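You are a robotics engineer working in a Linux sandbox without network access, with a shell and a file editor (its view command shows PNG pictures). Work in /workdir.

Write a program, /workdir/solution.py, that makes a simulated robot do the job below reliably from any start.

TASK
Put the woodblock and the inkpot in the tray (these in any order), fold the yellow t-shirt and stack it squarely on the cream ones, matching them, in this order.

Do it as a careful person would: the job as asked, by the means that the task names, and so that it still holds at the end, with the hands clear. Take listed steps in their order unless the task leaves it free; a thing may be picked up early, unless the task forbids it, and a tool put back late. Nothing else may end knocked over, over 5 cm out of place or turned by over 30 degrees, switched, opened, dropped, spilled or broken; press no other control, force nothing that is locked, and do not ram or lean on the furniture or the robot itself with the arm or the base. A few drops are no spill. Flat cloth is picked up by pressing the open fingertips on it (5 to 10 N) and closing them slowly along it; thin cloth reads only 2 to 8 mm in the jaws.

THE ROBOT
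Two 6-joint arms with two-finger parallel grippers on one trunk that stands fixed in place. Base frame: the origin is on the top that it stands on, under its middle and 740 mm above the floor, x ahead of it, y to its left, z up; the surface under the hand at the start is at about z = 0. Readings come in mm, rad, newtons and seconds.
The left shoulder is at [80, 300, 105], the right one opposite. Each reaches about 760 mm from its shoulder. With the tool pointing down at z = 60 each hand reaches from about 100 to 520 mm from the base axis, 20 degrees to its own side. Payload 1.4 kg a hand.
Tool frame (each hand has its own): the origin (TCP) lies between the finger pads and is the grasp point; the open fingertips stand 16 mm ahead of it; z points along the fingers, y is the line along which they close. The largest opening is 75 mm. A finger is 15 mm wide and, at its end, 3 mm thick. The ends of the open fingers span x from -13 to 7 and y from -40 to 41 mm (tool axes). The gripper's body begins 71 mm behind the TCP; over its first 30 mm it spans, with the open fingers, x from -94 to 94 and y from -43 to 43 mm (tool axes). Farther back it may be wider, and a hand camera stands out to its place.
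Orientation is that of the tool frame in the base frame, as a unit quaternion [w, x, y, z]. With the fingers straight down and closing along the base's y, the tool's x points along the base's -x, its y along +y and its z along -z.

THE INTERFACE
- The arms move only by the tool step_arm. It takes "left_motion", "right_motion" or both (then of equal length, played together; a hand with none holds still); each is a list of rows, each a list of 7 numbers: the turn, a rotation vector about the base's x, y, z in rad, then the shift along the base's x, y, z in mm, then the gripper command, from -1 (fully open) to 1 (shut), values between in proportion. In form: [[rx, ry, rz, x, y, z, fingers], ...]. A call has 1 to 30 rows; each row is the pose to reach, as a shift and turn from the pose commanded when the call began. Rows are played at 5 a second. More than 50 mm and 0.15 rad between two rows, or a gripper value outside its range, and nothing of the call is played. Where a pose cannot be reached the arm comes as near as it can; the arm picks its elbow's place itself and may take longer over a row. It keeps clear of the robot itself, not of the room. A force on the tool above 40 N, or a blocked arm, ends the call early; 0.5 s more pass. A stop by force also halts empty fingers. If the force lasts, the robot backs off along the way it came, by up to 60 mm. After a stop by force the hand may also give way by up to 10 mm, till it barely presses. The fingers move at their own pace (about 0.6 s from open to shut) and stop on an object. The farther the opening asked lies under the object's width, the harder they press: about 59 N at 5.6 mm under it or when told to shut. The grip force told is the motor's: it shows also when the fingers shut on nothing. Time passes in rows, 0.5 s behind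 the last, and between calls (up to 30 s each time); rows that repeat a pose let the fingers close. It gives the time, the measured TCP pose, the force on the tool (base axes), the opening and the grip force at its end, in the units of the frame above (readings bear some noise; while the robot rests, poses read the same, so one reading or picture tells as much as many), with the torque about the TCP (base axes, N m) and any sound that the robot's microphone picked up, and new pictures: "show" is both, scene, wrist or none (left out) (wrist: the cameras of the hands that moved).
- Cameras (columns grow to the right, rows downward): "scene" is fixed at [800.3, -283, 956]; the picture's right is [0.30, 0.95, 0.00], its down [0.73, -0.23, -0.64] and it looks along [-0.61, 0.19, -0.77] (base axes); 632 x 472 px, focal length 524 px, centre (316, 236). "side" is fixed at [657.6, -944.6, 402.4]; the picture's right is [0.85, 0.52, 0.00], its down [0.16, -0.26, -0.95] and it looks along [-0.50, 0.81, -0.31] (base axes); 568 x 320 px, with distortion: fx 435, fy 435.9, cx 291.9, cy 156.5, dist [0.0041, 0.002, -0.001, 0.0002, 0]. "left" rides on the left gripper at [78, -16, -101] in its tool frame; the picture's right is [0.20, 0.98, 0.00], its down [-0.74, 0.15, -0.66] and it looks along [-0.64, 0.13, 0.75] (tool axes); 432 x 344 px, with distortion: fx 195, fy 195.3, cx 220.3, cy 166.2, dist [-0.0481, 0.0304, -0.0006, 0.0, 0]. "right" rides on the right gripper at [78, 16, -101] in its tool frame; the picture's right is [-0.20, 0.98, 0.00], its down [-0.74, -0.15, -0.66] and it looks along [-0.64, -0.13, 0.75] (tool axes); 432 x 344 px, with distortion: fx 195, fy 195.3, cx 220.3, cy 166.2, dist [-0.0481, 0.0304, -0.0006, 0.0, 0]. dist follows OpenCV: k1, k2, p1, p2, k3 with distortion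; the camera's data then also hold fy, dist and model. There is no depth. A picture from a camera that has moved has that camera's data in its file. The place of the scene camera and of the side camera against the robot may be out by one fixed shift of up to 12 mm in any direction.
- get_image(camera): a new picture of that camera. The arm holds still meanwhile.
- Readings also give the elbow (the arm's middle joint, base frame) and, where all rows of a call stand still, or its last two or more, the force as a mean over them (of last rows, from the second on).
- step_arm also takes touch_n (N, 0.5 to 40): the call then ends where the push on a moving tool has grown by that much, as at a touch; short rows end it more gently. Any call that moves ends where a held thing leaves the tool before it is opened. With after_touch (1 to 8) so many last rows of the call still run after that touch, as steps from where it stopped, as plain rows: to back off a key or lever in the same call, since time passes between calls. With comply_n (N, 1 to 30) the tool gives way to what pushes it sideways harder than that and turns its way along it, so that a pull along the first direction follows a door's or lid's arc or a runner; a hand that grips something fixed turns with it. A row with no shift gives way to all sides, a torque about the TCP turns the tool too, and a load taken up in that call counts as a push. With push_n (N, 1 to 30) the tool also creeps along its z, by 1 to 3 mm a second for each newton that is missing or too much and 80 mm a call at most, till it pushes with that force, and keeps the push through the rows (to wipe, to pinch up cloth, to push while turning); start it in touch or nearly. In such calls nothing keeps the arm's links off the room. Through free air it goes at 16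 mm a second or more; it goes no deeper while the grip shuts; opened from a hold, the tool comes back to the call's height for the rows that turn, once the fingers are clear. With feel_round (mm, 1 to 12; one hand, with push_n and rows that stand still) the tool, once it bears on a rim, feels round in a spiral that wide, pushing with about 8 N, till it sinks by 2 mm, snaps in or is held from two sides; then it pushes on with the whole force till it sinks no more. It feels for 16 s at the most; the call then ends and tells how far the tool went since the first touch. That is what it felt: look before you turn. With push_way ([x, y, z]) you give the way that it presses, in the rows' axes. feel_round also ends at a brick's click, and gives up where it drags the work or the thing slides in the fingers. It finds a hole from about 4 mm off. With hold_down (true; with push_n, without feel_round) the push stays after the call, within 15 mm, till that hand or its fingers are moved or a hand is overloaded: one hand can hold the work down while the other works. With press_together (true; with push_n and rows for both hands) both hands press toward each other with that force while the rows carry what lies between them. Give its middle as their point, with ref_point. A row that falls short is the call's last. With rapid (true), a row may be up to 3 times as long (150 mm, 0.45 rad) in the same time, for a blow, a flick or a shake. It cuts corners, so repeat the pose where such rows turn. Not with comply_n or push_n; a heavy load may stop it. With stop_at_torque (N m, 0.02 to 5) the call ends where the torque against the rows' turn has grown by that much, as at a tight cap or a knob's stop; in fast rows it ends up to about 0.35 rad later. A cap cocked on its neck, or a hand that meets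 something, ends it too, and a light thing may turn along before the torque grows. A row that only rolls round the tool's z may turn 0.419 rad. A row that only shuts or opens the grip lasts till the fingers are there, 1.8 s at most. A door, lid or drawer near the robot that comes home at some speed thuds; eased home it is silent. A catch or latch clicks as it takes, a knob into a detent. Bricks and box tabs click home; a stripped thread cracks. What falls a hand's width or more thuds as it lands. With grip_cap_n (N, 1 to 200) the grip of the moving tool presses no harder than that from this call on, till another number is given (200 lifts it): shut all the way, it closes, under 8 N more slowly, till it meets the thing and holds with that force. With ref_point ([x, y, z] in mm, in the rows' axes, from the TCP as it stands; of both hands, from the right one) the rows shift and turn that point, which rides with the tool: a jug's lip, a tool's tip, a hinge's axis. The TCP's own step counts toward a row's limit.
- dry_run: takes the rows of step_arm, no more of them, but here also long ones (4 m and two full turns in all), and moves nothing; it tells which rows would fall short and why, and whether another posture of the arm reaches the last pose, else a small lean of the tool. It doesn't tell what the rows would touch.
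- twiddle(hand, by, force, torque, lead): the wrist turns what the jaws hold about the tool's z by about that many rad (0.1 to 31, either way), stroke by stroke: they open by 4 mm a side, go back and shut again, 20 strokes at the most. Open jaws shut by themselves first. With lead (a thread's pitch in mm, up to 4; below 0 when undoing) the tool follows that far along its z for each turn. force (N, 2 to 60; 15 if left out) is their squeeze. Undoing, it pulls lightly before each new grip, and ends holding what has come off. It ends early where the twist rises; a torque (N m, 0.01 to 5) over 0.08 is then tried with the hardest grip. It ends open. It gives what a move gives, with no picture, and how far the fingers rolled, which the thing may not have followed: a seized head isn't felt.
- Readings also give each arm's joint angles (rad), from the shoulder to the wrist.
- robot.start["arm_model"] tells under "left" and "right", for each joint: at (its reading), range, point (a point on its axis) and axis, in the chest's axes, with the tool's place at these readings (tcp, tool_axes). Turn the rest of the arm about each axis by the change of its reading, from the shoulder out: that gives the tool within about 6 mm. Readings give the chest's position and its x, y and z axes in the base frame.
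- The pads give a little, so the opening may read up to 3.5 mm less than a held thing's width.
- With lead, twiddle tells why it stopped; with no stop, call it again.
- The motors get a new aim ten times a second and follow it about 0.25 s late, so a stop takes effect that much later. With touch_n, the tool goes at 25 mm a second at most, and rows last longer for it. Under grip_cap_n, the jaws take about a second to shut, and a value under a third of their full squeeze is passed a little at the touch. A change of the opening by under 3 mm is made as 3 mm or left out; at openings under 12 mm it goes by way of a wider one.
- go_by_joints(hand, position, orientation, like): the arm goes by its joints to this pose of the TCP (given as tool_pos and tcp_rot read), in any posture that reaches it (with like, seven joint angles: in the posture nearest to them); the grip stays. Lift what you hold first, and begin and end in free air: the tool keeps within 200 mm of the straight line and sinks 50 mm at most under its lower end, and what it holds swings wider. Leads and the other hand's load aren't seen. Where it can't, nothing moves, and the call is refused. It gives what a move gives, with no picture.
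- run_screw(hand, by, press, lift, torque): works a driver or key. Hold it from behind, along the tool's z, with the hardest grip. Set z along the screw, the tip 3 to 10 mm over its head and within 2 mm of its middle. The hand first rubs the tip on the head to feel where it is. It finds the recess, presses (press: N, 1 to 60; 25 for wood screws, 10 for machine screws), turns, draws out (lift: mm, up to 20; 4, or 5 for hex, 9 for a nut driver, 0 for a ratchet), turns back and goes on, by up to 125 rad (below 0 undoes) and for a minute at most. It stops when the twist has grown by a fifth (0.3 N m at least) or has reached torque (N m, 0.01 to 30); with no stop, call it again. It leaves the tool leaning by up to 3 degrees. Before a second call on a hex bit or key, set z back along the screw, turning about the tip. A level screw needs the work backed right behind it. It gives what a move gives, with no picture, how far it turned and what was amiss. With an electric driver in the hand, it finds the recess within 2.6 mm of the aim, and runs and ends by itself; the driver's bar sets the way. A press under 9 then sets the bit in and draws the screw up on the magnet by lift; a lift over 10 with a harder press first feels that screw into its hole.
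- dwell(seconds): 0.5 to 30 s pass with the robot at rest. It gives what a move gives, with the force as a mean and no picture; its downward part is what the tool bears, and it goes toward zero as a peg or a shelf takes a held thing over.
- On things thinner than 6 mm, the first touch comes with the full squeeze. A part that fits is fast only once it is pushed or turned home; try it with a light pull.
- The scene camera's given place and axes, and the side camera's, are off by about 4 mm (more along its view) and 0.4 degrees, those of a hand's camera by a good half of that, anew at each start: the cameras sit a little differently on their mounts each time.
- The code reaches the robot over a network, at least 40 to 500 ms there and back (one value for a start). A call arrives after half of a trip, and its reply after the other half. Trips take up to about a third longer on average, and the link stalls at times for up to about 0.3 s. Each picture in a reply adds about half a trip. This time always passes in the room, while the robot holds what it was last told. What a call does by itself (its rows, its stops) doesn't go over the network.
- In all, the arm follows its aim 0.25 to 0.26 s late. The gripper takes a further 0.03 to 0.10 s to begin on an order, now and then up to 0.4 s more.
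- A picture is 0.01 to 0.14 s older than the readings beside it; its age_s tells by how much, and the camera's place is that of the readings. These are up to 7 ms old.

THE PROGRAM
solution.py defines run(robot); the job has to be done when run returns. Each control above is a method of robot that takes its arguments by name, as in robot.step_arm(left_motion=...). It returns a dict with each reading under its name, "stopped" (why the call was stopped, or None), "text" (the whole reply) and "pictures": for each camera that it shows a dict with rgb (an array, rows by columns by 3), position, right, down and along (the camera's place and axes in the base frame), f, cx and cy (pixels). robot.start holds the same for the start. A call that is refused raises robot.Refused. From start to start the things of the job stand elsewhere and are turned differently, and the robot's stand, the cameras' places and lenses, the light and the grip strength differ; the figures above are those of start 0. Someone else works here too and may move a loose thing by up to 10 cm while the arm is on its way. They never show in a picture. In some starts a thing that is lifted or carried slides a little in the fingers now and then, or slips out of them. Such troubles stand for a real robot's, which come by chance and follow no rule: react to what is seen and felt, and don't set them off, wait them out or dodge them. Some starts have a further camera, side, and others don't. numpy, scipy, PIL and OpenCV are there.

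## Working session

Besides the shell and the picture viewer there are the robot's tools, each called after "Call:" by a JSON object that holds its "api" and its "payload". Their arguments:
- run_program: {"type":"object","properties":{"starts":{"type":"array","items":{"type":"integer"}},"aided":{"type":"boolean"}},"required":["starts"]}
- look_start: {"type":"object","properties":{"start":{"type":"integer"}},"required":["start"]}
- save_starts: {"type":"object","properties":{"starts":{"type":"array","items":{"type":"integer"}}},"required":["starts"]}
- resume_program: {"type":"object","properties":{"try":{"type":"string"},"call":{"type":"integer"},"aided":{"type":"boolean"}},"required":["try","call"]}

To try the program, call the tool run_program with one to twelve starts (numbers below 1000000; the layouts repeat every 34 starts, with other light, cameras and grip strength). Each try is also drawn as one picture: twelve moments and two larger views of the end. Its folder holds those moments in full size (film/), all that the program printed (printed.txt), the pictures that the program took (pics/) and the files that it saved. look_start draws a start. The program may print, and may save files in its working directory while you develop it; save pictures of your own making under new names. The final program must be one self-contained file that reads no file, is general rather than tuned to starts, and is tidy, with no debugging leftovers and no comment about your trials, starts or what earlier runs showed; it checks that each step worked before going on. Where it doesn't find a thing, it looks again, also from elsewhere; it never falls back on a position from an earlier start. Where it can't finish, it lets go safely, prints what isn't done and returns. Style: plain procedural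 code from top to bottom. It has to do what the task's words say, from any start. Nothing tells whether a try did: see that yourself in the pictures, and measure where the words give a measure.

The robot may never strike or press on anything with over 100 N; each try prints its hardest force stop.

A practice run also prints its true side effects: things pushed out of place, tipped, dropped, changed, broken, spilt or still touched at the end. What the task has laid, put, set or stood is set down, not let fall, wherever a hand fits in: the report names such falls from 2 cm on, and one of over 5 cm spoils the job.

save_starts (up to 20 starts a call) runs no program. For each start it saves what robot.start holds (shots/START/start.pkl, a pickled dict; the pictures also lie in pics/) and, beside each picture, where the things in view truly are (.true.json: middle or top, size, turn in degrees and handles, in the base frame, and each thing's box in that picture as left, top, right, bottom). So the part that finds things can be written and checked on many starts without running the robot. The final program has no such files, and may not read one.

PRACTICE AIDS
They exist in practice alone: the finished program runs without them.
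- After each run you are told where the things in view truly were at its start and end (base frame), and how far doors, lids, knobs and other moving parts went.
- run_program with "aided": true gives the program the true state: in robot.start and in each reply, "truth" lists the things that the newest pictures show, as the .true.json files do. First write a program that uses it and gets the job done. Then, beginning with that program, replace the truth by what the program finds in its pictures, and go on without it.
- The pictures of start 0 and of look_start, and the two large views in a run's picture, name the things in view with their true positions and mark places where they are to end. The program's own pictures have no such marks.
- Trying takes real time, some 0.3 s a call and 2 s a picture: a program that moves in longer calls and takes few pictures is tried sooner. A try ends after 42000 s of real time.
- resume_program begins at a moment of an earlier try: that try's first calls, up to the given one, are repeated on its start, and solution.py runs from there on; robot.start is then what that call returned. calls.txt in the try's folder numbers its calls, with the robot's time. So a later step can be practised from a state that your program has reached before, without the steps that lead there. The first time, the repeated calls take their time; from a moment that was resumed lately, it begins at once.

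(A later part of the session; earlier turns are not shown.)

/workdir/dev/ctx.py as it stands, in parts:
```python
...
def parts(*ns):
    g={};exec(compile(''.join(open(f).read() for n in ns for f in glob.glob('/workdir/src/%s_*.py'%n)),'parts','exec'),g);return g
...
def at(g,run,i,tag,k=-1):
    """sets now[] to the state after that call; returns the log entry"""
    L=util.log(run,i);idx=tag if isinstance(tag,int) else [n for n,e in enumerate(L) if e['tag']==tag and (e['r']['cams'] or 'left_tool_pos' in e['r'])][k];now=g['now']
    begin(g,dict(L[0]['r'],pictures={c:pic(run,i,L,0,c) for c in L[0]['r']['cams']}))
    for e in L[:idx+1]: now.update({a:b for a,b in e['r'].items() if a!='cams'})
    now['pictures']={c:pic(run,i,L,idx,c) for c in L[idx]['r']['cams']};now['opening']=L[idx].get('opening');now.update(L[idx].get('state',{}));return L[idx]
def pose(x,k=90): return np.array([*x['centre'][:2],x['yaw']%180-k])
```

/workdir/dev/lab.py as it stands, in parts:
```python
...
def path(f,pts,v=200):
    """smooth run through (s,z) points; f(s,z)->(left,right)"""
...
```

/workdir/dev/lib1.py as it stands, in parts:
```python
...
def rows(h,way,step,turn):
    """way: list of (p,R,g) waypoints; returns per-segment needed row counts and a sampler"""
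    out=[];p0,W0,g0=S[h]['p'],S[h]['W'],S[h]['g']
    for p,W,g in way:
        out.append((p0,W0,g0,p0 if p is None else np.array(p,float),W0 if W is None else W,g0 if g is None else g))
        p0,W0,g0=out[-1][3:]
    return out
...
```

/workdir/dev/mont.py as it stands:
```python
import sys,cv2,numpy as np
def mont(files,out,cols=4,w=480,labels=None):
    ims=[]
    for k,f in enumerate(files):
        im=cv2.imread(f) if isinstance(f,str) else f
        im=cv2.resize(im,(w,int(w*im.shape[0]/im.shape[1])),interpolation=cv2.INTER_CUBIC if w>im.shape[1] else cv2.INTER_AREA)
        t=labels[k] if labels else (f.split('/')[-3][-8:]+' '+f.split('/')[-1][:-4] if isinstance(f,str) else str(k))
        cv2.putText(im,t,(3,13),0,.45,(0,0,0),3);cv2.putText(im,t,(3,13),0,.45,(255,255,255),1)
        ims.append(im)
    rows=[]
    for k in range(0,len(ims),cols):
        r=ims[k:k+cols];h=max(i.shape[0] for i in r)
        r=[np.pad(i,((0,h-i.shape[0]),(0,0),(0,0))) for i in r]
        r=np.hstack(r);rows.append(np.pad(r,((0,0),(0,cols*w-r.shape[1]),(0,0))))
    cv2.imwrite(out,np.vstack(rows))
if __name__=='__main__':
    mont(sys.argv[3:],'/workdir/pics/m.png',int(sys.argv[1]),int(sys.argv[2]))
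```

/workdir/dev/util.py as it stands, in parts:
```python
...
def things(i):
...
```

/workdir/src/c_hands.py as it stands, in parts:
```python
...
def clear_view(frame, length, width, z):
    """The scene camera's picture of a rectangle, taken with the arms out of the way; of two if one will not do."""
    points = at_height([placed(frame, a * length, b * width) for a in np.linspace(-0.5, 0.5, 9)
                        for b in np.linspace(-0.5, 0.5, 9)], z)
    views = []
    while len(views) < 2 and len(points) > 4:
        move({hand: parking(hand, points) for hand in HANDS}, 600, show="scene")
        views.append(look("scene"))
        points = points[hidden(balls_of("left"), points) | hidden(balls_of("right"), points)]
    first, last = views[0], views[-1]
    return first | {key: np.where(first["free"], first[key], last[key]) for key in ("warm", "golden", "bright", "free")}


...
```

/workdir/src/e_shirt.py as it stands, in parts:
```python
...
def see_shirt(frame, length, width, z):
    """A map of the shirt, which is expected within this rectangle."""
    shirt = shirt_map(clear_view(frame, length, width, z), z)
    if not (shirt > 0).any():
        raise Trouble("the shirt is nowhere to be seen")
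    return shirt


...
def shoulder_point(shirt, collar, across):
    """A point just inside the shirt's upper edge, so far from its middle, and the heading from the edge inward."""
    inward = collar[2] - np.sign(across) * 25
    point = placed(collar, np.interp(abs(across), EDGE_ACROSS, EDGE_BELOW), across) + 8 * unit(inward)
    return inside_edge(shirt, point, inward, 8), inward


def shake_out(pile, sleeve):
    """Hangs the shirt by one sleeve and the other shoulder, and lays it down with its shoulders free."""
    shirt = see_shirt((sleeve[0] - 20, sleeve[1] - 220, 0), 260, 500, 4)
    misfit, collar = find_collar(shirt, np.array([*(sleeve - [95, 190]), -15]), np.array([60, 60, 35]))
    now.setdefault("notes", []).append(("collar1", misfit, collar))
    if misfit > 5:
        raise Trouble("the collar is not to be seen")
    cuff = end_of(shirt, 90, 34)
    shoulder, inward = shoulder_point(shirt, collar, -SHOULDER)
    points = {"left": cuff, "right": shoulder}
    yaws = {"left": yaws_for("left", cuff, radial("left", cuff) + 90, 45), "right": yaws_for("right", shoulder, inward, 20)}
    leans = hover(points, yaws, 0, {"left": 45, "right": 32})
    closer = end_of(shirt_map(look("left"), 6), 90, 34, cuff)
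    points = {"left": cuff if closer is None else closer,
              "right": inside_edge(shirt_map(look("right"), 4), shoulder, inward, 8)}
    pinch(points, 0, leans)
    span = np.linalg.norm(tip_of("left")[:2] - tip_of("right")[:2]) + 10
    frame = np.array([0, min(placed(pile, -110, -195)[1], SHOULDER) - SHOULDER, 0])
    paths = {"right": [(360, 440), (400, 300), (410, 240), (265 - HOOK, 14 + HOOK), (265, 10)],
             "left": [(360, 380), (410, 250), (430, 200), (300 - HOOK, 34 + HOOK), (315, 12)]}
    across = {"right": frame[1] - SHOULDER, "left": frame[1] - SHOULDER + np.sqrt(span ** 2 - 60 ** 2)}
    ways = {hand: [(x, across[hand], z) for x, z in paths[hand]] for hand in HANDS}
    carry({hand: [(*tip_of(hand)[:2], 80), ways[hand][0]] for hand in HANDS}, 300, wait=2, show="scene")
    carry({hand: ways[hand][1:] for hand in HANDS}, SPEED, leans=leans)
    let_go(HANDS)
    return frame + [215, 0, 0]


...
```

View /workdir/pics/m.png

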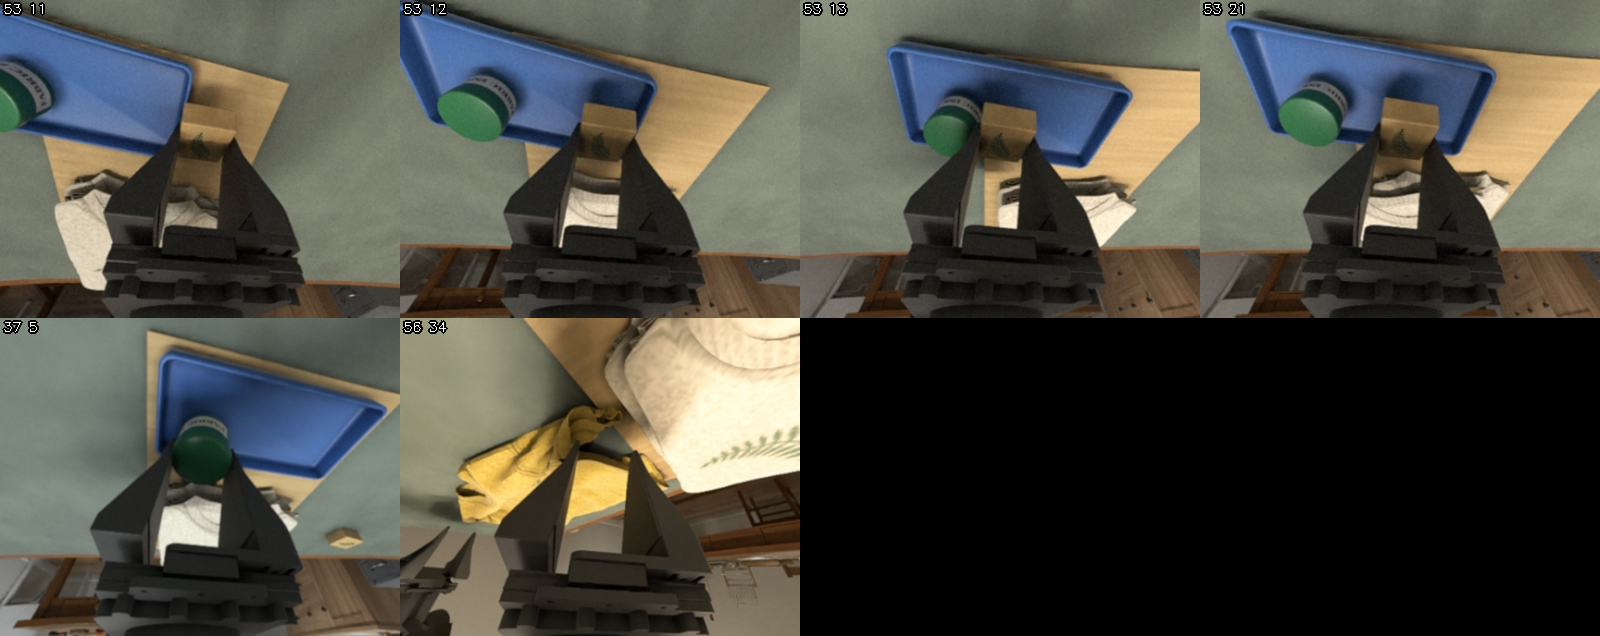

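```bash
cd /workdir
python3 - <<'E'
import sys;sys.path.insert(0,'/workdir/dev')
from ctx import *
g=parts('a','b');np.set_printoptions(suppress=True,linewidth=200)
for i in (47,58,45,60,53,42):
    L=util.log(7,i);notes={n[0]:n[1:] for e in L for n in e.get('notes',[])};T=[x for e in L for x in e['r'].get('truth') or [] if x['name'].startswith('fold') and x['centre'][2]>30];p=pose(T[-1])
    print(i,'pile est-true',(notes['shift'][2]-p).round(1),'collar3',np.round(notes['collar3'][0],1),(notes['collar3'][1]-notes['collar3'][2]).round(),'place',g['in_frame'](p,notes['collar3'][2]).round(),(notes['collar3'][2][2]-p[2]).round())
    for n,e in enumerate(L):
        if e['tag'] in('fold_in_half.carry','fold_sides.carry') and e['args']:
            at(g,7,i,n);y=util.yel(e)
            print('  ',n,*[(h[0],np.r_[g['in_frame'](p,g['tip_of'](h)),g['tip_of'](h)[2]-48].round().astype(int).tolist(),np.round(g['attitude_of'](h)).astype(int).tolist()) for h in('left','right')],np.c_[g['in_frame'](p,y['own_corners']),np.array(y['own_corners'])[:,2]-48].round().astype(int).tolist() if y and e['tag'][5]=='s' else '')
E
```

```text
47 pile est-true [-7.9 -7.4  0. ] collar3 2.4 [ -3. -16.  -3.] place [-115.   31.] 1.0
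   36 ('l', [-81, 148, 379], [-109, -14, 63]) ('r', [-80, -79, 384], [-59, 24, 64]) 
   38 ('l', [142, 147, 174], [-110, -11, 31]) ('r', [140, -83, 185], [-59, 20, 42]) 
   40 ('l', [-46, 149, 26], [-110, 1, 1]) ('r', [-47, -81, 21], [-58, -5, 0]) 
   41 ('l', [-68, 147, 9], [-110, 1, 1]) ('r', [-66, -85, 11], [-59, -5, 1]) 
   50 ('l', [77, -77, 306], [0, 21, -71]) ('r', [-52, -90, 316], [-1, 9, 57]) [[-65, -87, 239], [-71, -89, 84], [-4, -41, 10], [-3, -120, 174]]
   52 ('l', [76, 105, 160], [-2, 15, -45]) ('r', [-59, 105, 169], [1, 5, 46]) [[-69, 91, 86], [-68, -4, 22], [1, -33, 14], [-5, 58, 26]]
   54 ('l', [77, -61, 35], [-3, 10, -25]) ('r', [-53, -56, 29], [0, 10, 41]) [[-69, 2, 19], [-59, -23, 2], [0, -39, 7], [-4, 44, 15]]
   55 ('l', [80, -70, 16], [-2, 10, -25]) ('r', [-54, -62, 25], [0, 11, 43]) [[-69, -4, 22], [-59, -24, 2], [0, -39, 7], [-2, 40, 17]]
58 pile est-true [-2.1 -3.1  0. ] collar3 2.0 [  5. -12.  -0.] place [-109.   36.] 2.0
   34 ('l', [-72, 155, 378], [-100, -20, 63]) ('r', [-79, -79, 388], [-51, 19, 68]) 
   36 ('l', [146, 154, 174], [-101, -10, 31]) ('r', [146, -79, 173], [-51, 20, 50]) 
   38 ('l', [-44, 153, 26], [-101, 0, 0]) ('r', [-42, -76, 31], [-50, -25, 1]) 
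   39 ('l', [-65, 152, 9], [-101, 0, 0]) ('r', [-57, -77, 14], [-50, -25, 2]) 
   48 ('l', [78, -72, 315], [6, 18, -72]) ('r', [-43, -78, 311], [7, 19, 63]) [[-67, -69, 245], [-70, -77, 65], [-15, 22, 31], [28, -92, 184]]
   50 ('l', [82, 109, 158], [6, 14, -45]) ('r', [-48, 106, 169], [8, 11, 56]) [[-77, 107, 101], [-72, -13, 12], [-40, 9, 8], [14, 84, 32]]
   52 ('l', [80, -56, 34], [4, 6, -30]) ('r', [-46, -52, 27], [7, 5, 40]) [[-87, -4, 11], [-70, -31, 1], [-36, 1, 4], [13, 57, 22]]
   53 ('l', [82, -65, 15], [5, 5, -30]) ('r', [-46, -59, 20], [8, 5, 41]) [[-88, -11, 12], [-70, -29, 1], [-36, 1, 5], [14, 55, 23]]
45 pile est-true [  3.7 -13.    0. ] collar3 1.7 [ 2.  5. -7.] place [-109.   26.] -1.0
   36 ('l', [-72, 163, 381], [-101, -29, 58]) ('r', [-73, -102, 388], [-60, 0, 69]) 
   38 ('l', [152, 158, 176], [-101, -15, 31]) ('r', [151, -108, 172], [-61, 9, 56]) 
   40 ('l', [-41, 161, 26], [-101, 0, 0]) ('r', [-39, -106, 35], [-60, -30, 2]) 
   41 ('l', [-59, 159, 10], [-101, 0, 1]) ('r', [-63, -109, 7], [-61, -31, -1]) 
   50 ('l', [81, -86, 306], [13, 19, -70]) ('r', [-45, -93, 311], [14, 24, 67]) [[-21, -79, 274], [-29, -106, 3], [7, -35, 10], [-18, -103, 196]]
   52 ('l', [85, 99, 157], [12, 15, -50]) ('r', [-47, 97, 170], [14, 16, 61]) [[-25, 102, 124], [-25, -93, 0], [6, -32, 1], [-25, 69, 50]]
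   54 ('l', [83, -68, 35], [11, 6, -31]) ('r', [-42, -57, 33], [14, 6, 42]) [[-35, -39, 13], [-32, -97, -6], [5, -33, 1], [-30, 20, 9]]
   55 ('l', [85, -75, 17], [12, 5, -30]) ('r', [-41, -69, 26], [14, 6, 42]) [[-36, -49, 13], [-30, -95, -11], [5, -33, 0], [-31, 11, 9]]
60 pile est-true [-4.4 -5.6  1. ] collar3 4.0 [ -8. -16.  -5.] place [-115.   32.] 2.0
   50 ('l', [-79, 172, 382], [-112, -14, 59]) ('r', [-80, -101, 384], [-64, 25, 68]) 
   52 ('l', [141, 167, 172], [-114, -11, 30]) ('r', [150, -98, 181], [-65, 20, 41]) 
   54 ('l', [-50, 169, 26], [-115, 0, 0]) ('r', [-44, -99, 23], [-64, -5, 0]) 
   55 ('l', [-70, 165, 8], [-114, 0, 0]) ('r', [-63, -99, 8], [-64, -5, 0]) 
   64 ('l', [76, -74, 306], [-3, 22, -72]) ('r', [-41, -79, 316], [-3, 9, 58]) [[98, -83, 74], [18, -83, 4], [-53, -21, 29], [-41, -108, 181]]
   66 ('l', [77, 107, 161], [-5, 19, -45]) ('r', [-55, 101, 166], [-2, 5, 46]) [[98, -47, 13], [18, -88, 3], [-55, -35, 11], [-41, 24, 42]]
   68 ('l', [81, -59, 33], [-6, 11, -30]) ('r', [-46, -57, 28], [-3, 10, 40]) [[102, -55, 9], [19, -89, 2], [-55, -36, 7], [-38, 9, 17]]
   69 ('l', [80, -66, 16], [-6, 10, -31]) ('r', [-46, -69, 14], [-2, 10, 40]) [[103, -57, 5], [19, -90, 1], [-55, -35, 6], [-37, 4, 17]]
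53 pile est-true [ 3.3 -2.1 -2. ] collar3 3.6 [-2. -2. -1.] place [-105.   20.] -3.0
   44 ('l', [-66, 149, 383], [-102, -19, 58]) ('r', [-75, -111, 386], [-62, 5, 68]) 
   46 ('l', [158, 141, 171], [-101, -16, 31]) ('r', [146, -115, 177], [-63, 5, 56]) 
   48 ('l', [-34, 149, 27], [-102, 0, 0]) ('r', [-38, -109, 32], [-62, -30, 2]) 
   49 ('l', [-51, 148, 10], [-102, 0, 1]) ('r', [-63, -113, 7], [-62, -31, 0]) 
   58 ('l', [73, -79, 309], [10, 18, -72]) ('r', [-44, -85, 306], [11, 24, 66]) [[-53, -119, 196], [-6, -119, 51], [47, -46, 11], [12, -104, 158]]
   60 ('l', [88, 107, 164], [9, 20, -50]) ('r', [-36, 110, 170], [10, 16, 65]) [[-48, 71, 55], [-13, -17, 12], [48, -41, 8], [14, 71, 18]]
   62 ('l', [81, -61, 34], [9, 5, -35]) ('r', [-34, -52, 28], [10, 5, 46]) [[-48, 12, 14], [-12, -26, 1], [45, -43, 6], [6, 51, 17]]
   63 ('l', [80, -69, 16], [9, 5, -36]) ('r', [-38, -57, 24], [10, 7, 46]) [[-50, 9, 12], [-12, -27, 1], [45, -42, 4], [5, 46, 20]]
42 pile est-true [5.7 5.6 0. ] collar3 3.3 [ 7.  4. -4.] place [-202. -334.] -1.0
   41 ('l', [-168, -216, 337], [-109, -4, 57]) ('r', [-170, -454, 338], [110, 0, -52]) 
   43 ('l', [55, -215, 127], [-108, -5, 26]) ('r', [57, -449, 126], [111, -1, -25]) 
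   45 ('l', [-132, -220, -23], [-109, 10, 0]) ('r', [-127, -451, -17], [111, 10, -1]) 
   46 ('l', [-153, -219, -39], [-109, 10, 1]) ('r', [-155, -451, -40], [111, 10, 0]) 
   55 ('l', [80, -59, 299], [-5, 43, -72]) ('r', [-41, -73, 317], [-1, 38, 74]) [[-13, -65, 272], [-68, -31, 110], [-9, -23, 46], [16, -101, 172]]
   57 ('l', [91, 95, 180], [-9, 55, -41]) ('r', [-40, 91, 183], [1, 66, 75]) [[-7, 92, 136], [-65, 50, 18], [18, 26, 0], [27, 37, 44]]
   59 ('l', [92, 102, 169], [-9, 55, -41]) ('r', [-39, 93, 172], [1, 66, 74]) [[-11, 91, 142], [-69, 47, 12], [18, 26, 0], [20, 37, 47]]
   60 ('l', [96, -41, 11], [-9, 21, -14]) ('r', [-48, -45, 29], [0, 16, 57]) [[-47, -2, 20], [-64, 36, 4], [18, 26, 0], [29, 32, 29]]
```

```bash
cd /workdir; python3 - <<'E'
import sys;sys.path.insert(0,'/workdir/dev')
from ctx import *
g=parts('a','b');np.set_printoptions(suppress=True,linewidth=200);rows=[]
for i in range(34):
    T=util.things(i);p=pose(T['cream1']);y=T['yellow t-shirt'];o=[]
    for s in(-1,1):
        for h,a in(('left',84),('right',-40)):
            pt=g['placed'](p,a,s*51);b=g['grip_options'](h,(*pt,48),g['yaws_for'](h,pt,p[2]+90,15))[0];o.append('%s %4.1f %3.0f'%(h[0],b[0],b[2]))
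    far=max(f for f in range(-50,260,5) if np.linalg.norm(np.r_[g['placed'](p,-40,f),215]-[80,-300,105])<750)
    rows.append((p[1],'%2d %s heap %s | %s | far %d %s'%(i,p.round().astype(int),np.array(y['centre'][:2],int),' | '.join(o),far,[k for k in T if 'board' in k and T[k]])))
for _,r in sorted(rows): print(r)
print(util.things(10).keys());print([v for k,v in util.things(10).items() if 'board' in k or 'mat' in k])
E
cat dev/sim.py | head -140
```

```text
 6 [362 -27 -12] heap [ 183 -599] | l  0.5  35 | r  0.1   0 | l  0.2  20 | r  0.2  10 | far 255 ['stock board']
20 [364 -21  -2] heap [ 225 -648] | l  0.6  35 | r  0.1   0 | l  0.2  20 | r  0.2  10 | far 255 ['stock board']
16 [370 -19  -5] heap [ 239 -659] | l  0.6  35 | r  0.1   0 | l  0.2  20 | r  0.2  10 | far 255 ['stock board']
22 [389 -15 -15] heap [ 189 -551] | l  0.6  35 | r  0.1   0 | l  0.3  25 | r  0.3  15 | far 255 ['stock board']
 3 [430 -12  -9] heap [ 362 -516] | l  0.8  40 | r  0.1   5 | l  0.4  30 | r  0.4  25 | far 255 ['stock board']
27 [371  -3  -2] heap [ 209 -607] | l  0.6  35 | r  0.1   0 | l  0.2  20 | r  0.2  10 | far 255 ['stock board']
30 [370  -3  -8] heap [ 225 -582] | l  0.5  30 | r  0.1   0 | l  0.2  20 | r  0.3  15 | far 255 ['stock board']
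17 [353  -2   2] heap [ 195 -592] | l  0.5  30 | r  0.1   0 | l  0.1  15 | r  0.2  10 | far 255 ['stock board']
28 [378   4  -8] heap [ 242 -522] | l  0.5  30 | r  0.1   0 | l  0.2  20 | r  0.3  15 | far 255 ['stock board']
21 [342   5   7] heap [ 148 -576] | l  0.4  25 | r  0.1   0 | l  0.1  10 | r  0.1  10 | far 255 ['stock board']
25 [398   7   6] heap [ 300 -613] | l  0.6  35 | r  0.1   5 | l  0.2  20 | r  0.2  15 | far 255 ['stock board']
33 [402  20  -3] heap [ 240 -550] | l  0.5  35 | r  0.1   5 | l  0.2  20 | r  0.4  25 | far 255 ['stock board']
12 [366  27   2] heap [ 213 -536] | l  0.4  25 | r  0.1   0 | l  0.1  10 | r  0.2  15 | far 255 ['stock board']
 7 [394  28  -1] heap [ 213 -518] | l  0.5  30 | r  0.1   5 | l  0.2  20 | r  0.4  20 | far 255 ['stock board']
 4 [412  34  -2] heap [ 300 -626] | l  0.5  35 | r  0.1   5 | l  0.2  20 | r  0.5  25 | far 255 ['stock board']
14 [368  34 -12] heap [ 213 -529] | l  0.3  25 | r  0.2   0 | l  0.1  15 | r  0.5  25 | far 255 ['stock board']
32 [407  36  -2] heap [ 227 -595] | l  0.5  30 | r  0.1   5 | l  0.2  20 | r  0.5  25 | far 255 ['stock board']
 2 [401  40   0] heap [ 174 -576] | l  0.4  30 | r  0.1   5 | l  0.2  20 | r  0.4  25 | far 255 ['stock board']
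 0 [359  42  -2] heap [ 266 -548] | l  0.3  25 | r  0.1   5 | l  0.1  10 | r  0.3  20 | far 255 ['stock board']
26 [387  58  -4] heap [ 285 -526] | l  0.3  25 | r  0.1   5 | l  0.1  15 | r  0.6  30 | far 255 ['stock board']
13 [382  62  -1] heap [ 320 -493] | l  0.3  25 | r  0.1   5 | l  0.1  10 | r  0.5  30 | far 255 ['stock board']
 9 [339  78   7] heap [ 160 -522] | l  0.2  15 | r  0.1   5 | l  0.1   5 | r  0.4  25 | far 255 ['stock board']
18 [373  79   9] heap [ 323 -510] | l  0.2  20 | r  0.1  10 | l  0.1   5 | r  0.4  25 | far 255 ['stock board']
31 [356  91  21] heap [ 259 -514] | l  0.2  15 | r  0.1  10 | l  0.1   0 | r  0.3  20 | far 255 ['stock board']
15 [388  93  14] heap [ 324 -491] | l  0.3  20 | r  0.1  15 | l  0.1   5 | r  0.4  30 | far 255 ['stock board']
 5 [415  97   1] heap [ 316 -449] | l  0.3  25 | r  0.3  20 | l  0.1  15 | r  0.9  40 | far 255 ['stock board']
24 [404 100   7] heap [ 197 -521] | l  0.3  25 | r  0.2  15 | l  0.1  10 | r  0.7  35 | far 255 ['stock board']
23 [433 110  -8] heap [ 273 -422] | l  0.3  25 | r  0.4  25 | l  0.2  20 | r  1.7  45 | far 240 ['stock board']
11 [409 147  13] heap [ 277 -409] | l  0.2  20 | r  0.3  25 | l  0.1  10 | r  0.9  45 | far 255 ['stock board']
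19 [410 190  -5] heap [ 312 -372] | l  0.1  15 | r  0.9  40 | l  0.0  10 | r 42.8  45 | far 180 ['stock board']
 1 [431 231 -18] heap [ 354 -316] | l  0.1  15 | r 25.9 -30 | l  0.1  15 | r 154.7 -30 | far 115 ['stock board']
 8 [453 308   0] heap [ 277 -207] | l  0.2  20 | r 58.2  45 | l  0.2  20 | r 194.9  45 | far 50 ['stock board']
10 [421 364   8] heap [ 346 -192] | l  0.1  15 | r 86.7  45 | l  0.1  15 | r 229.5  45 | far 20 ['stock board']
29 [463 376   3] heap [ 346 -286] | l  0.2  20 | r 137.8  45 | l  0.3  25 | r 303.8  45 | far -20 ['stock board']
dict_keys(['woodblock', 'traytop', 'inkpot', 'yellow t-shirt', 'tray', 'label feeder', 'address label', 'stock board', 'purple block', 'cream1', 'cream0', 'polishing bar', 'slip strop', 'slip stone'])
[{'name': 'stock board', 'centre': [358.0, 354.0, 3.0], 'size': [220.0, 360.0, 6.0], 'yaw': 98.0, 'tilt': 0, 'foot_top_z': [0.0, 6.0], 'box': [211, 262, 380, 386]}]
"""stand-in robot: kinematics, lag, the local cloth and flat-shaded pictures"""
import sys,os,pickle,json,time,numpy as np,cv2
sys.path.insert(0,'/workdir/dev')
import util,kin,lab,cloth
from lab import HANDS as LH,A3,tick,boxtris,X,V,at
from kin import Rot,Rz
HS=('left','right')
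np.set_printoptions(precision=1,suppress=True,linewidth=200,legacy='1.25');COLS=int(os.environ.get('COLS',8))
CLOTH=not os.environ.get('NOCLOTH')
class Sim:
    class Refused(Exception): pass
    def __init__(s,i,g):
        s.g=g;s.s0=util.start(i);s.T=util.things(i);s.t=0;s.n=0;s.i=i;s.ims=[];s.dragged=False;s.held={};s.worst={}
        s.c={h:(np.array(s.s0[h+'_tool_pos']),Rot.from_quat(np.roll(s.s0[h+'_tcp_rot'],-1)).as_matrix(),75.) for h in HS}
        b=s.T['stock board'];p=s.T['cream1'];s.front=480 if b['centre'][0]<310 else 530 if b['centre'][0]<355 else 580
        cloth.material(*[(15,.5,.6),(13,.8,.4),(17,.4,.8)][int(os.environ.get('MAT',0))])
        lab.world(s.front,(*p['centre'][:2],p['yaw']-90));s.err=np.random.RandomState(i).randn(3)*[6,6,2]
        cloth.flat(np.array(s.T['yellow t-shirt']['centre'][:2])-[100,0],0);c=X[:,:2].mean(0);X[:,:2]=c+(X[:,:2]-c)*.5
        for h in LH.values(): h['at']=[]
        s.start=s.rep(['scene','left','right'])
    def balls(s,h): p,R,_=s.c[h];return s.g['arm_shape'](h,p+16*R[:,2],R)[1]
    def picture(s,name):
        c={k:v for k,v in s.s0['pictures'][name].items() if k!='rgb'};H,W=s.s0['pictures'][name]['rgb'].shape[:2]
        if name in HS:
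            p,R,_=s.c[name];p0=np.array(s.s0[name+'_tool_pos']);R0=Rot.from_quat(np.roll(s.s0[name+'_tcp_rot'],-1)).as_matrix();M=R@R0.T
            c.update(position=p+M@(c['position']-p0),**{k:M@c[k] for k in('right','down','along')})
        c['dist']=None;t=dict(c);t['position']=c['position']+(s.err if name=='scene' else 0)
        def project(A): d=A-t['position'];z=d@t['along'];return np.c_[util.proj(t,A),np.where(z>5,1/np.maximum(z,1),-1)]
        B=[]
        for n,col in(('stock board',(205,170,120)),('cream1',(235,230,215)),('cream0',(235,230,215)),('tray',(70,100,160)),('inkpot',(50,110,75)),('woodblock',(205,165,115))):
            x=s.T[n];B+=[boxtris(np.array(x['centre']),np.array([20.3,5.5,20]),a,col) for a in range(0,180,30)] if n=='inkpot' else [boxtris(np.array(x['centre']),np.array(x['size'])/2,x['yaw'],col)]
        im,m,z=cloth.draw(project,t['position'],W,H,(np.vstack([b[0] for b in B]),np.vstack([b[1] for b in B])))
        v,u=np.mgrid[:H,:W];ray=((u-t['cx'])/t['f'])[...,None]*t['right']+((v-t['cy'])/t.get('fy',t['f']))[...,None]*t['down']+t['along']
        P=t['position']+ray*(t['position'][2]/np.maximum(-ray[...,2],1e-3))[...,None];im[~m]=np.where((P[...,0]<s.front)[...,None],(132,142,126),(110,75,50))[~m]
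        for h in HS:
            if h==name: continue
            for b,r in zip(s.balls(h),s.g['RADII']):
                q=project(b[None])[0]
                if q[2]>0: im[((u-q[0])**2+(v-q[1])**2<(r*t['f']*q[2])**2)&(z<q[2])]=(55,55,58)
        c['rgb']=np.clip(im,0,255).astype(np.uint8);return c
    def rep(s,cams=(),text=''):
        r=dict(time_s=s.t,stopped=None,text=text,pictures={c:s.picture(c) for c in cams})
        for h,(p,R,w) in s.c.items():
            r[h+'_tool_pos']=list(p);r[h+'_tcp_rot']=list(np.roll(Rot.from_matrix(R).as_quat(),1));r[h+'_force']=[0,0,0];r[h+'_mean force']=[0,0,0]
            r[h+'_grip_width']=max(w,min(s.T[s.held[h][0]]['size'][:2])-2 if h in s.held else 4 if LH[h[0]]['at'] or not(CLOTH and s.dragged) else 0)
        y=s.T['yellow t-shirt']
        if s.dragged:
            rect=cv2.boxPoints(cv2.minAreaRect(X[:,:2].astype(np.float32)))
            y=dict(name=y['name'],centre=X[:,:3].mean(0).tolist(),own_corners=[at(*a).round().tolist() for a in((440,-166),(440,166),(165,205),(165,-205))],neck=((at(0,60)+at(0,-60)+at(12,0))/3).tolist(),top_z=float(X[:,2].max()),corners=[[*map(float,q),0] for q in rect])
        r['truth']=[x for n,x in s.T.items() if n!='yellow t-shirt']+[y]
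        if 'scene' in cams or 'side' in cams: tg=s.g.get('TAG',[s.n])[0];hang=any(H['at'] for H in LH.values());lab.shot('',('x' if 'sides' in tg else 'y') if hang else 't',520);s.ims.append((tg,lab.IMS[-1] if 'scene' in cams and s.dragged else None))
        return r
    def get_image(s,camera): s.t+=.3;return s.rep([camera])
    def dry_run(s,**k): return s.rep()
    def grab(s,h,p,R,w):
        z0=p[2]+16*R[2,2];c0=p+16*R[:,2];H=LH[h[0]];J=[];ex=R[:,0]*[1,1,0];ex/=np.linalg.norm(ex);ey=R[:,1];up=A3(0,0,1)
        for x in(-6,5):
            for k in(-1,0,1):
                c=c0+x*ex+k*w/2*ey;hs=cloth.hits(c);n=len(hs)
                for j,(z,t,wt) in enumerate(hs):
                    cur=A3(c[0],c[1],z);m=n-1-j;q1=c0+x*ex+(k*(1.6+2.2*m)*ey+(1.5+2*m)*up if k else (w/2-1+2.2*m)*up);qp=c+(1.2+2.1*m)*up
                    a=[t,wt,R.T@(cur-p),cur];H['at'].append(a);J.append((a,a[2].copy(),R.T@(q1-p),R.T@(qp-p),k))
        return J
    def step_arm(s,left_motion=None,right_motion=None,rapid=False,push_n=None,show='none',**kw):
        s.n+=1;M={h:m for h,m in zip(HS,(left_motion,right_motion)) if m};n=len(left_motion or right_motion);text='';tag=s.g.get('TAG',[s.n])[0]
        assert all(len(m)==n for m in M.values()) and 1<=n<=30 and not(rapid and push_n)
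        seq={}
        for h,m in M.items():
            p0,R0,w0=s.c[h];seq[h]=[s.c[h]];k=3 if rapid else 1
            for row in m:
                p=p0+row[3:6];R=Rot.from_rotvec(row[:3]).as_matrix()@R0;lp,lR,_=seq[h][-1]
                assert np.linalg.norm(p-lp)<=50*k and Rot.from_matrix(R@lR.T).magnitude()<=.15*k and abs(row[6])<=1,(h,tag,np.linalg.norm(p-lp),Rot.from_matrix(R@lR.T).magnitude(),row[6])
                q,mg=kin.ik(h,p,R)
                if mg<0: s.worst[tag,h,'unreach']=min(s.worst.get((tag,h,'unreach'),0),round(mg,2))
                dq=np.abs(q-kin.ik(h,lp,lR)[0]).max()
                if dq>.62: s.worst[tag,h,'jump']=max(s.worst.get((tag,h,'jump'),0),round(dq,2))
                seq[h].append((p,R,37.5*(1-row[6])))
        for k in range(1,n+1):
            for h in M: s.c[h]=seq[h][k]
            d=s.g['gap'](s.balls('left'),s.g['RADII'],s.balls('right'),s.g['RADII'])
            if d<15: s.worst[tag,'gap']=min(s.worst.get((tag,'gap'),99),round(d))
        live=CLOTH and s.dragged
        for h in M:
            p,R,w=s.c[h];tip=p+16*R[:,2]
            if h in s.held:
                nm,off,dy=s.held[h];s.T[nm]['centre']=(tip+R@off).tolist();s.T[nm]['yaw']=dy+np.degrees(np.arctan2(R[1,1],R[0,1]))
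                if w>20: del s.held[h];s.T[nm]['centre'][2]=10+s.T[nm]['size'][2]/2
            elif w<1 and not push_n and seq[h][0][2]>20:
                for nm in('inkpot','woodblock'):
                    if np.linalg.norm(tip-s.T[nm]['centre'])<30: s.held[h]=(nm,R.T@(s.T[nm]['centre']-tip),s.T[nm]['yaw']-np.degrees(np.arctan2(R[1,1],R[0,1])))
        if push_n:
            J=[]
            for h in M:
                p,R,w=s.c[h];p=p.copy();p[2]=-16*R[2,2]+(48 if s.g['in_frame'](np.array([*s.T['cream1']['centre'][:2],0]),p).__abs__().max()<112 and abs(p[1]-s.T['cream1']['centre'][1])<105 else 0);s.c[h]=(p,R,w);LH[h[0]].update(p=p,R=R)
                if live and w<1: J+=s.grab(h,p,R,seq[h][0][2])
            for u in np.arange(1,7)/6*live:
                for a,q0,q1,qp,k in J: a[2][:]=q0+(qp-q0)*u
                if live: tick()
            for u in np.arange(1,25)/24*live:
                for a,q0,q1,qp,k in J: a[2][:]=qp+(q1-qp)*(u if k else np.sqrt(1-(1-u)**2))
                if live: tick()
        elif live and any(LH[h[0]]['at'] for h in HS):
            ts=np.clip((np.arange(1,6*n+16)[:,None]-np.arange(3,11))/6,0,n)
            for T in ts:
                for h in M:
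                    p=np.mean([seq[h][min(int(t),n-1)][0]*(1-(t-min(int(t),n-1)))+seq[h][min(int(t),n-1)+1][0]*(t-min(int(t),n-1)) for t in T],0);t=T.mean();k=min(int(t),n-1)
                    R=Rot.from_rotvec(Rot.from_matrix(seq[h][k+1][1]@seq[h][k][1].T).as_rotvec()*(t-k)).as_matrix()@seq[h][k][1];LH[h[0]].update(p=p,R=R)
                    if seq[h][k][2]>15: LH[h[0]]['at']=[]
                tick()
        if not s.dragged and 'right' in M and seq['right'][0][2]<1 and s.c['right'][2]>15:
            s.dragged=True;tip=s.c['right'][0];f='/tmp/dragged.npy'
            if not os.path.exists(f):
                lab.world(2000,(-900,0,0));cloth.flat((0,0),0);lab.wait(.5);lab.pinch((400,120,0),(400,-120,0));lab.go((330,90,250),(330,-90,250));lab.go((260,60,50),(260,-100,50));lab.let();lab.wait(1);lab.save(f);p=s.T['cream1'];lab.world(s.front,(*p['centre'][:2],p['yaw']-90))
            lab.load(f);X[:,:2]-=(at(0,56)+at(0,-56))[:2]/2;X[:,:3]=X[:,:3]@Rz(np.radians(-10)).T+[tip[0]-110,tip[1]-205,0]
        if not CLOTH and s.dragged and len(M)==2 and seq['right'][0][2]<1 and s.c['right'][2]>15 and 'shake' in tag:
            cloth.flat((0,0),0);X[:,0]=np.minimum(X[:,0],500-X[:,0]);X[:,:2]+=s.c['right'][0][:2]+[-50,135]
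        elif not CLOTH and s.dragged and len(M)==2 and seq['right'][0][2]<1 and s.c['right'][2]>15:
            a,b=[s.c[h][0] for h in HS];ang=np.arctan2(*(a-b)[1::-1])-np.pi/2;cloth.flat((0,0),0);X[:,0]=np.minimum(X[:,0],460-X[:,0])-48;X[:,1]=np.clip(X[:,1],-190,190);X[:,:3]=X[:,:3]@Rz(ang).T+(a+b)/2*[1,1,0]+[0,0,50*(a[2]>50)]
        s.t+=n*.2+.8
        return s.rep({'both':['scene',*M],'scene':['scene'],'wrist':list(M),'none':[]}[show],text)
if __name__=='__main__':
    from mont import mont
    src=open('/workdir/solution.py').read();os.makedirs('/tmp/fk%d'%os.getpid(),exist_ok=True);os.chdir('/tmp/fk%d'%os.getpid());ims=[];labs=[]
    for i in map(int,sys.argv[1:]):
        g={};exec(compile(src,'solution.py','exec'),g);exec(os.environ.get('SET',''),g);f=Sim(i,g);t=time.time()
        if os.environ.get('Q'): g['print']=lambda *a,**k:print(*a) if str(a[0])[:4] in('TROU','Stop') else None
        g['run'](f);p=f.T['cream1']
        print('start',i,'time',round(f.t,1),'calls',f.n,'cpu',round(time.time()-t,1),f.worst,lab.fmt(lab.judge(p['centre'],p['yaw']-90)) if CLOTH and np.median(X[:,2])>45 else '')
        if os.environ.get('N'): print(*[n for e in g['LOG'] for n in e.get('notes',[]) if n[0] in os.environ['N'].split()])
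        print('   strain',{(e['tag'],h[0]):max(v) for e in g.get('LOG',[]) for h,v in (e['strain'] or {}).items() if max(v)>2.5})
        for tg,im in f.ims:
            if any(t in tg for t in os.environ.get('TAGS','.').split()) and im is not None: ims.append(im);labs.append('%d %s'%(i,tg[:22]))
        if CLOTH: lab.shot('end','t',330);ims.append(lab.IMS[-1]);labs.append('end');k=-len(ims)%COLS;ims+=[0*ims[-1]]*k;labs+=['']*k
    if CLOTH: mont(ims,os.environ.get('OUT','/workdir/pics/m.png'),COLS,int(os.environ.get('W',240)),labs)
    os.system('rm -rf /tmp/fk%d'%os.getpid())
```

```bash
cd /workdir; python3 - <<'E'
import sys;sys.path.insert(0,'/workdir/dev')
from ctx import *
g=parts('a','b');np.set_printoptions(suppress=True,linewidth=200);ims=[];labs=[]
L=util.log(6,19);print([(n,e['tag']) for n,e in enumerate(L)])
def show(cam,c0,c1,v):
    U,V=np.meshgrid(np.arange(-50,130,.75),np.arange(-140,100,.75)+v*.9,indexing='ij')
    P=c1[:2]+U[...,None]*g['unit'](c1[2])+V[...,None]*g['unit'](c1[2]+90)
    uv=g['project'](cam,g['at_height'](P,4))[0].astype(np.float32);im=cv2.remap(cam['rgb'][...,::-1].copy(),uv[...,0],uv[...,1],cv2.INTER_CUBIC)
    for c,col in((c0,(255,0,0)),(c1,(0,0,255))):
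        a=np.arange(-132,133,6.);Q=g['in_frame'](c1,[g['placed'](c,np.interp(abs(x),g['EDGE_ACROSS'],g['EDGE_BELOW']),x) for x in a])
        for q in Q: cv2.circle(im,(int((q[1]+140-v*.9)/.75),int((q[0]+50)/.75)),1,col,-1)
    return im
for i in (34,37,43,47,53,56,60,58,39,45,35,42):
    L=util.log(7,i);notes={n[0]:n[1:] for e in L for n in e.get('notes',[])};c=notes['collar1'][1]
    for tag,h,v,c in(('shake_out.hover','right',-115,notes['collar1'][1]),('fold_in_half.hover','left',115,notes['collar2'][1])):
        e=at(g,7,i,tag);cam=g['look'](h);sh=g['shirt_map'](cam,4);m,c1=g['find_collar'](sh,c,np.array([20,20,8]));y=util.yel(e)
        print(i,h,round(m,1),(c1-c).round(),'neck in scene fit',g['in_frame'](c,y['neck']).round(),'in wrist fit',g['in_frame'](c1,y['neck']).round())
        ims.append(show(cam,c,c1,v+20*(v>0)));cv2.putText(ims[-1],'%d %s'%(i,h),(5,15),0,.5,(255,255,255))
cv2.imwrite('pics/m.png',np.vstack([np.hstack(ims[k:k+6]) for k in range(0,24,6)]))
E
```

```text
[(0, 'start'), (1, 'look0'), (2, 'dry0'), (3, 'dry'), (4, 'dry'), (5, 'dry'), (6, 'inkpot_hover'), (7, 'inkpot_down'), (8, 'inkpot_grip'), (9, 'inkpot_carry'), (10, 'inkpot_set'), (11, 'inkpot_let'), (12, 'woodblock_hover'), (13, 'woodblock_down'), (14, 'woodblock_grip'), (15, 'woodblock_carry'), (16, 'woodblock_set'), (17, 'woodblock_let'), (18, 'woodblock_let'), (19, 'look1'), (20, 'cuff_hover'), (21, 'cuff_down'), (22, 'cuff_pinch'), (23, 'drag'), (24, 'drag_let'), (25, 'look2'), (26, 'shoulder_hover'), (27, 'shoulder_down'), (28, 'shoulder_pinch'), (29, 'hang'), (30, 'hang'), (31, 'half'), (32, 'half_let'), (33, 'look3'), (34, 'look3'), (35, 'fold_hover'), (36, 'fold_down'), (37, 'fold_pinch'), (38, 'refold_hang'), (39, 'refold_hang'), (40, 'refold'), (41, 'refold_let'), (42, 'look3'),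 (43, 'look3'), (44, 'side_hover'), (45, 'side_down'), (46, 'side_pinch'), (47, 'hang2'), (48, 'hang2'), (49, 'final'), (50, 'final_let'), (51, 'look4'), (52, 'look4'), (53, 'look5')]
34 right 2.5 [ 4.  3. -2.] neck in scene fit [11. 29.] in wrist fit [ 7. 26.]
34 left 4.3 [-21.  -1.  -6.] neck in scene fit [17. 30.] in wrist fit [33. 38.]
37 right 2.3 [-1. -4.  0.] neck in scene fit [17. -1.] in wrist fit [18.  2.]
37 left 4.6 [-2.  6. -1.] neck in scene fit [57. -7.] in wrist fit [ 61. -11.]
43 right 2.4 [ 3.  7. -3.] neck in scene fit [7. 6.] in wrist fit [ 8. -1.]
43 left 5.4 [-4. -6. -8.] neck in scene fit [41. 41.] in wrist fit [37. 53.]
47 right 2.7 [ 4.  5. -2.] neck in scene fit [14.  4.] in wrist fit [10. -2.]
47 left 3.0 [-15.   2.  -6.] neck in scene fit [17.  5.] in wrist fit [31.  8.]
53 right 2.6 [ 5.  5. -2.] neck in scene fit [12.  2.] in wrist fit [ 7. -3.]
53 left 2.2 [ 0. -3.  2.] neck in scene fit [13.  2.] in wrist fit [13.  5.]
56 right 2.2 [13. -9. -0.] neck in scene fit [ 21. -25.] in wrist fit [  6. -22.]
56 left 3.2 [-20.   3.  -9.] neck in scene fit [ 18. -11.] in wrist fit [39. -9.]
60 right 2.4 [-4.  1. -3.] neck in scene fit [12.  2.] in wrist fit [16.  3.]
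60 left 3.9 [  2. -12.   8.] neck in scene fit [13.  2.] in wrist fit [12. 13.]
58 right 2.1 [ 5. -2. -4.] neck in scene fit [10. -2.] in wrist fit [ 4. -2.]
58 left 2.6 [ -6. -15.   0.] neck in scene fit [10. -2.] in wrist fit [14. 14.]
39 right 2.3 [ 2. -5. -2.] neck in scene fit [16. -9.] in wrist fit [14. -4.]
39 left 2.7 [ 6. -4.  6.] neck in scene fit [ 24. -10.] in wrist fit [17. -8.]
45 right 2.5 [ 8.  4. -1.] neck in scene fit [13. 19.] in wrist fit [ 6. 13.]
45 left 2.4 [ -9. -16.  -1.] neck in scene fit [15. 21.] in wrist fit [20. 39.]
35 right 2.6 [ 7.  6. -2.] neck in scene fit [17. -1.] in wrist fit [ 9. -6.]
35 left 2.5 [-15. -18.   3.] neck in scene fit [22.  2.] in wrist fit [32. 22.]
42 right 1.9 [-10.   3.   1.] neck in scene fit [ 8. -5.] in wrist fit [18. -7.]
42 left 3.4 [  1. -13.   4.] neck in scene fit [10. -2.] in wrist fit [ 9. 10.]
```

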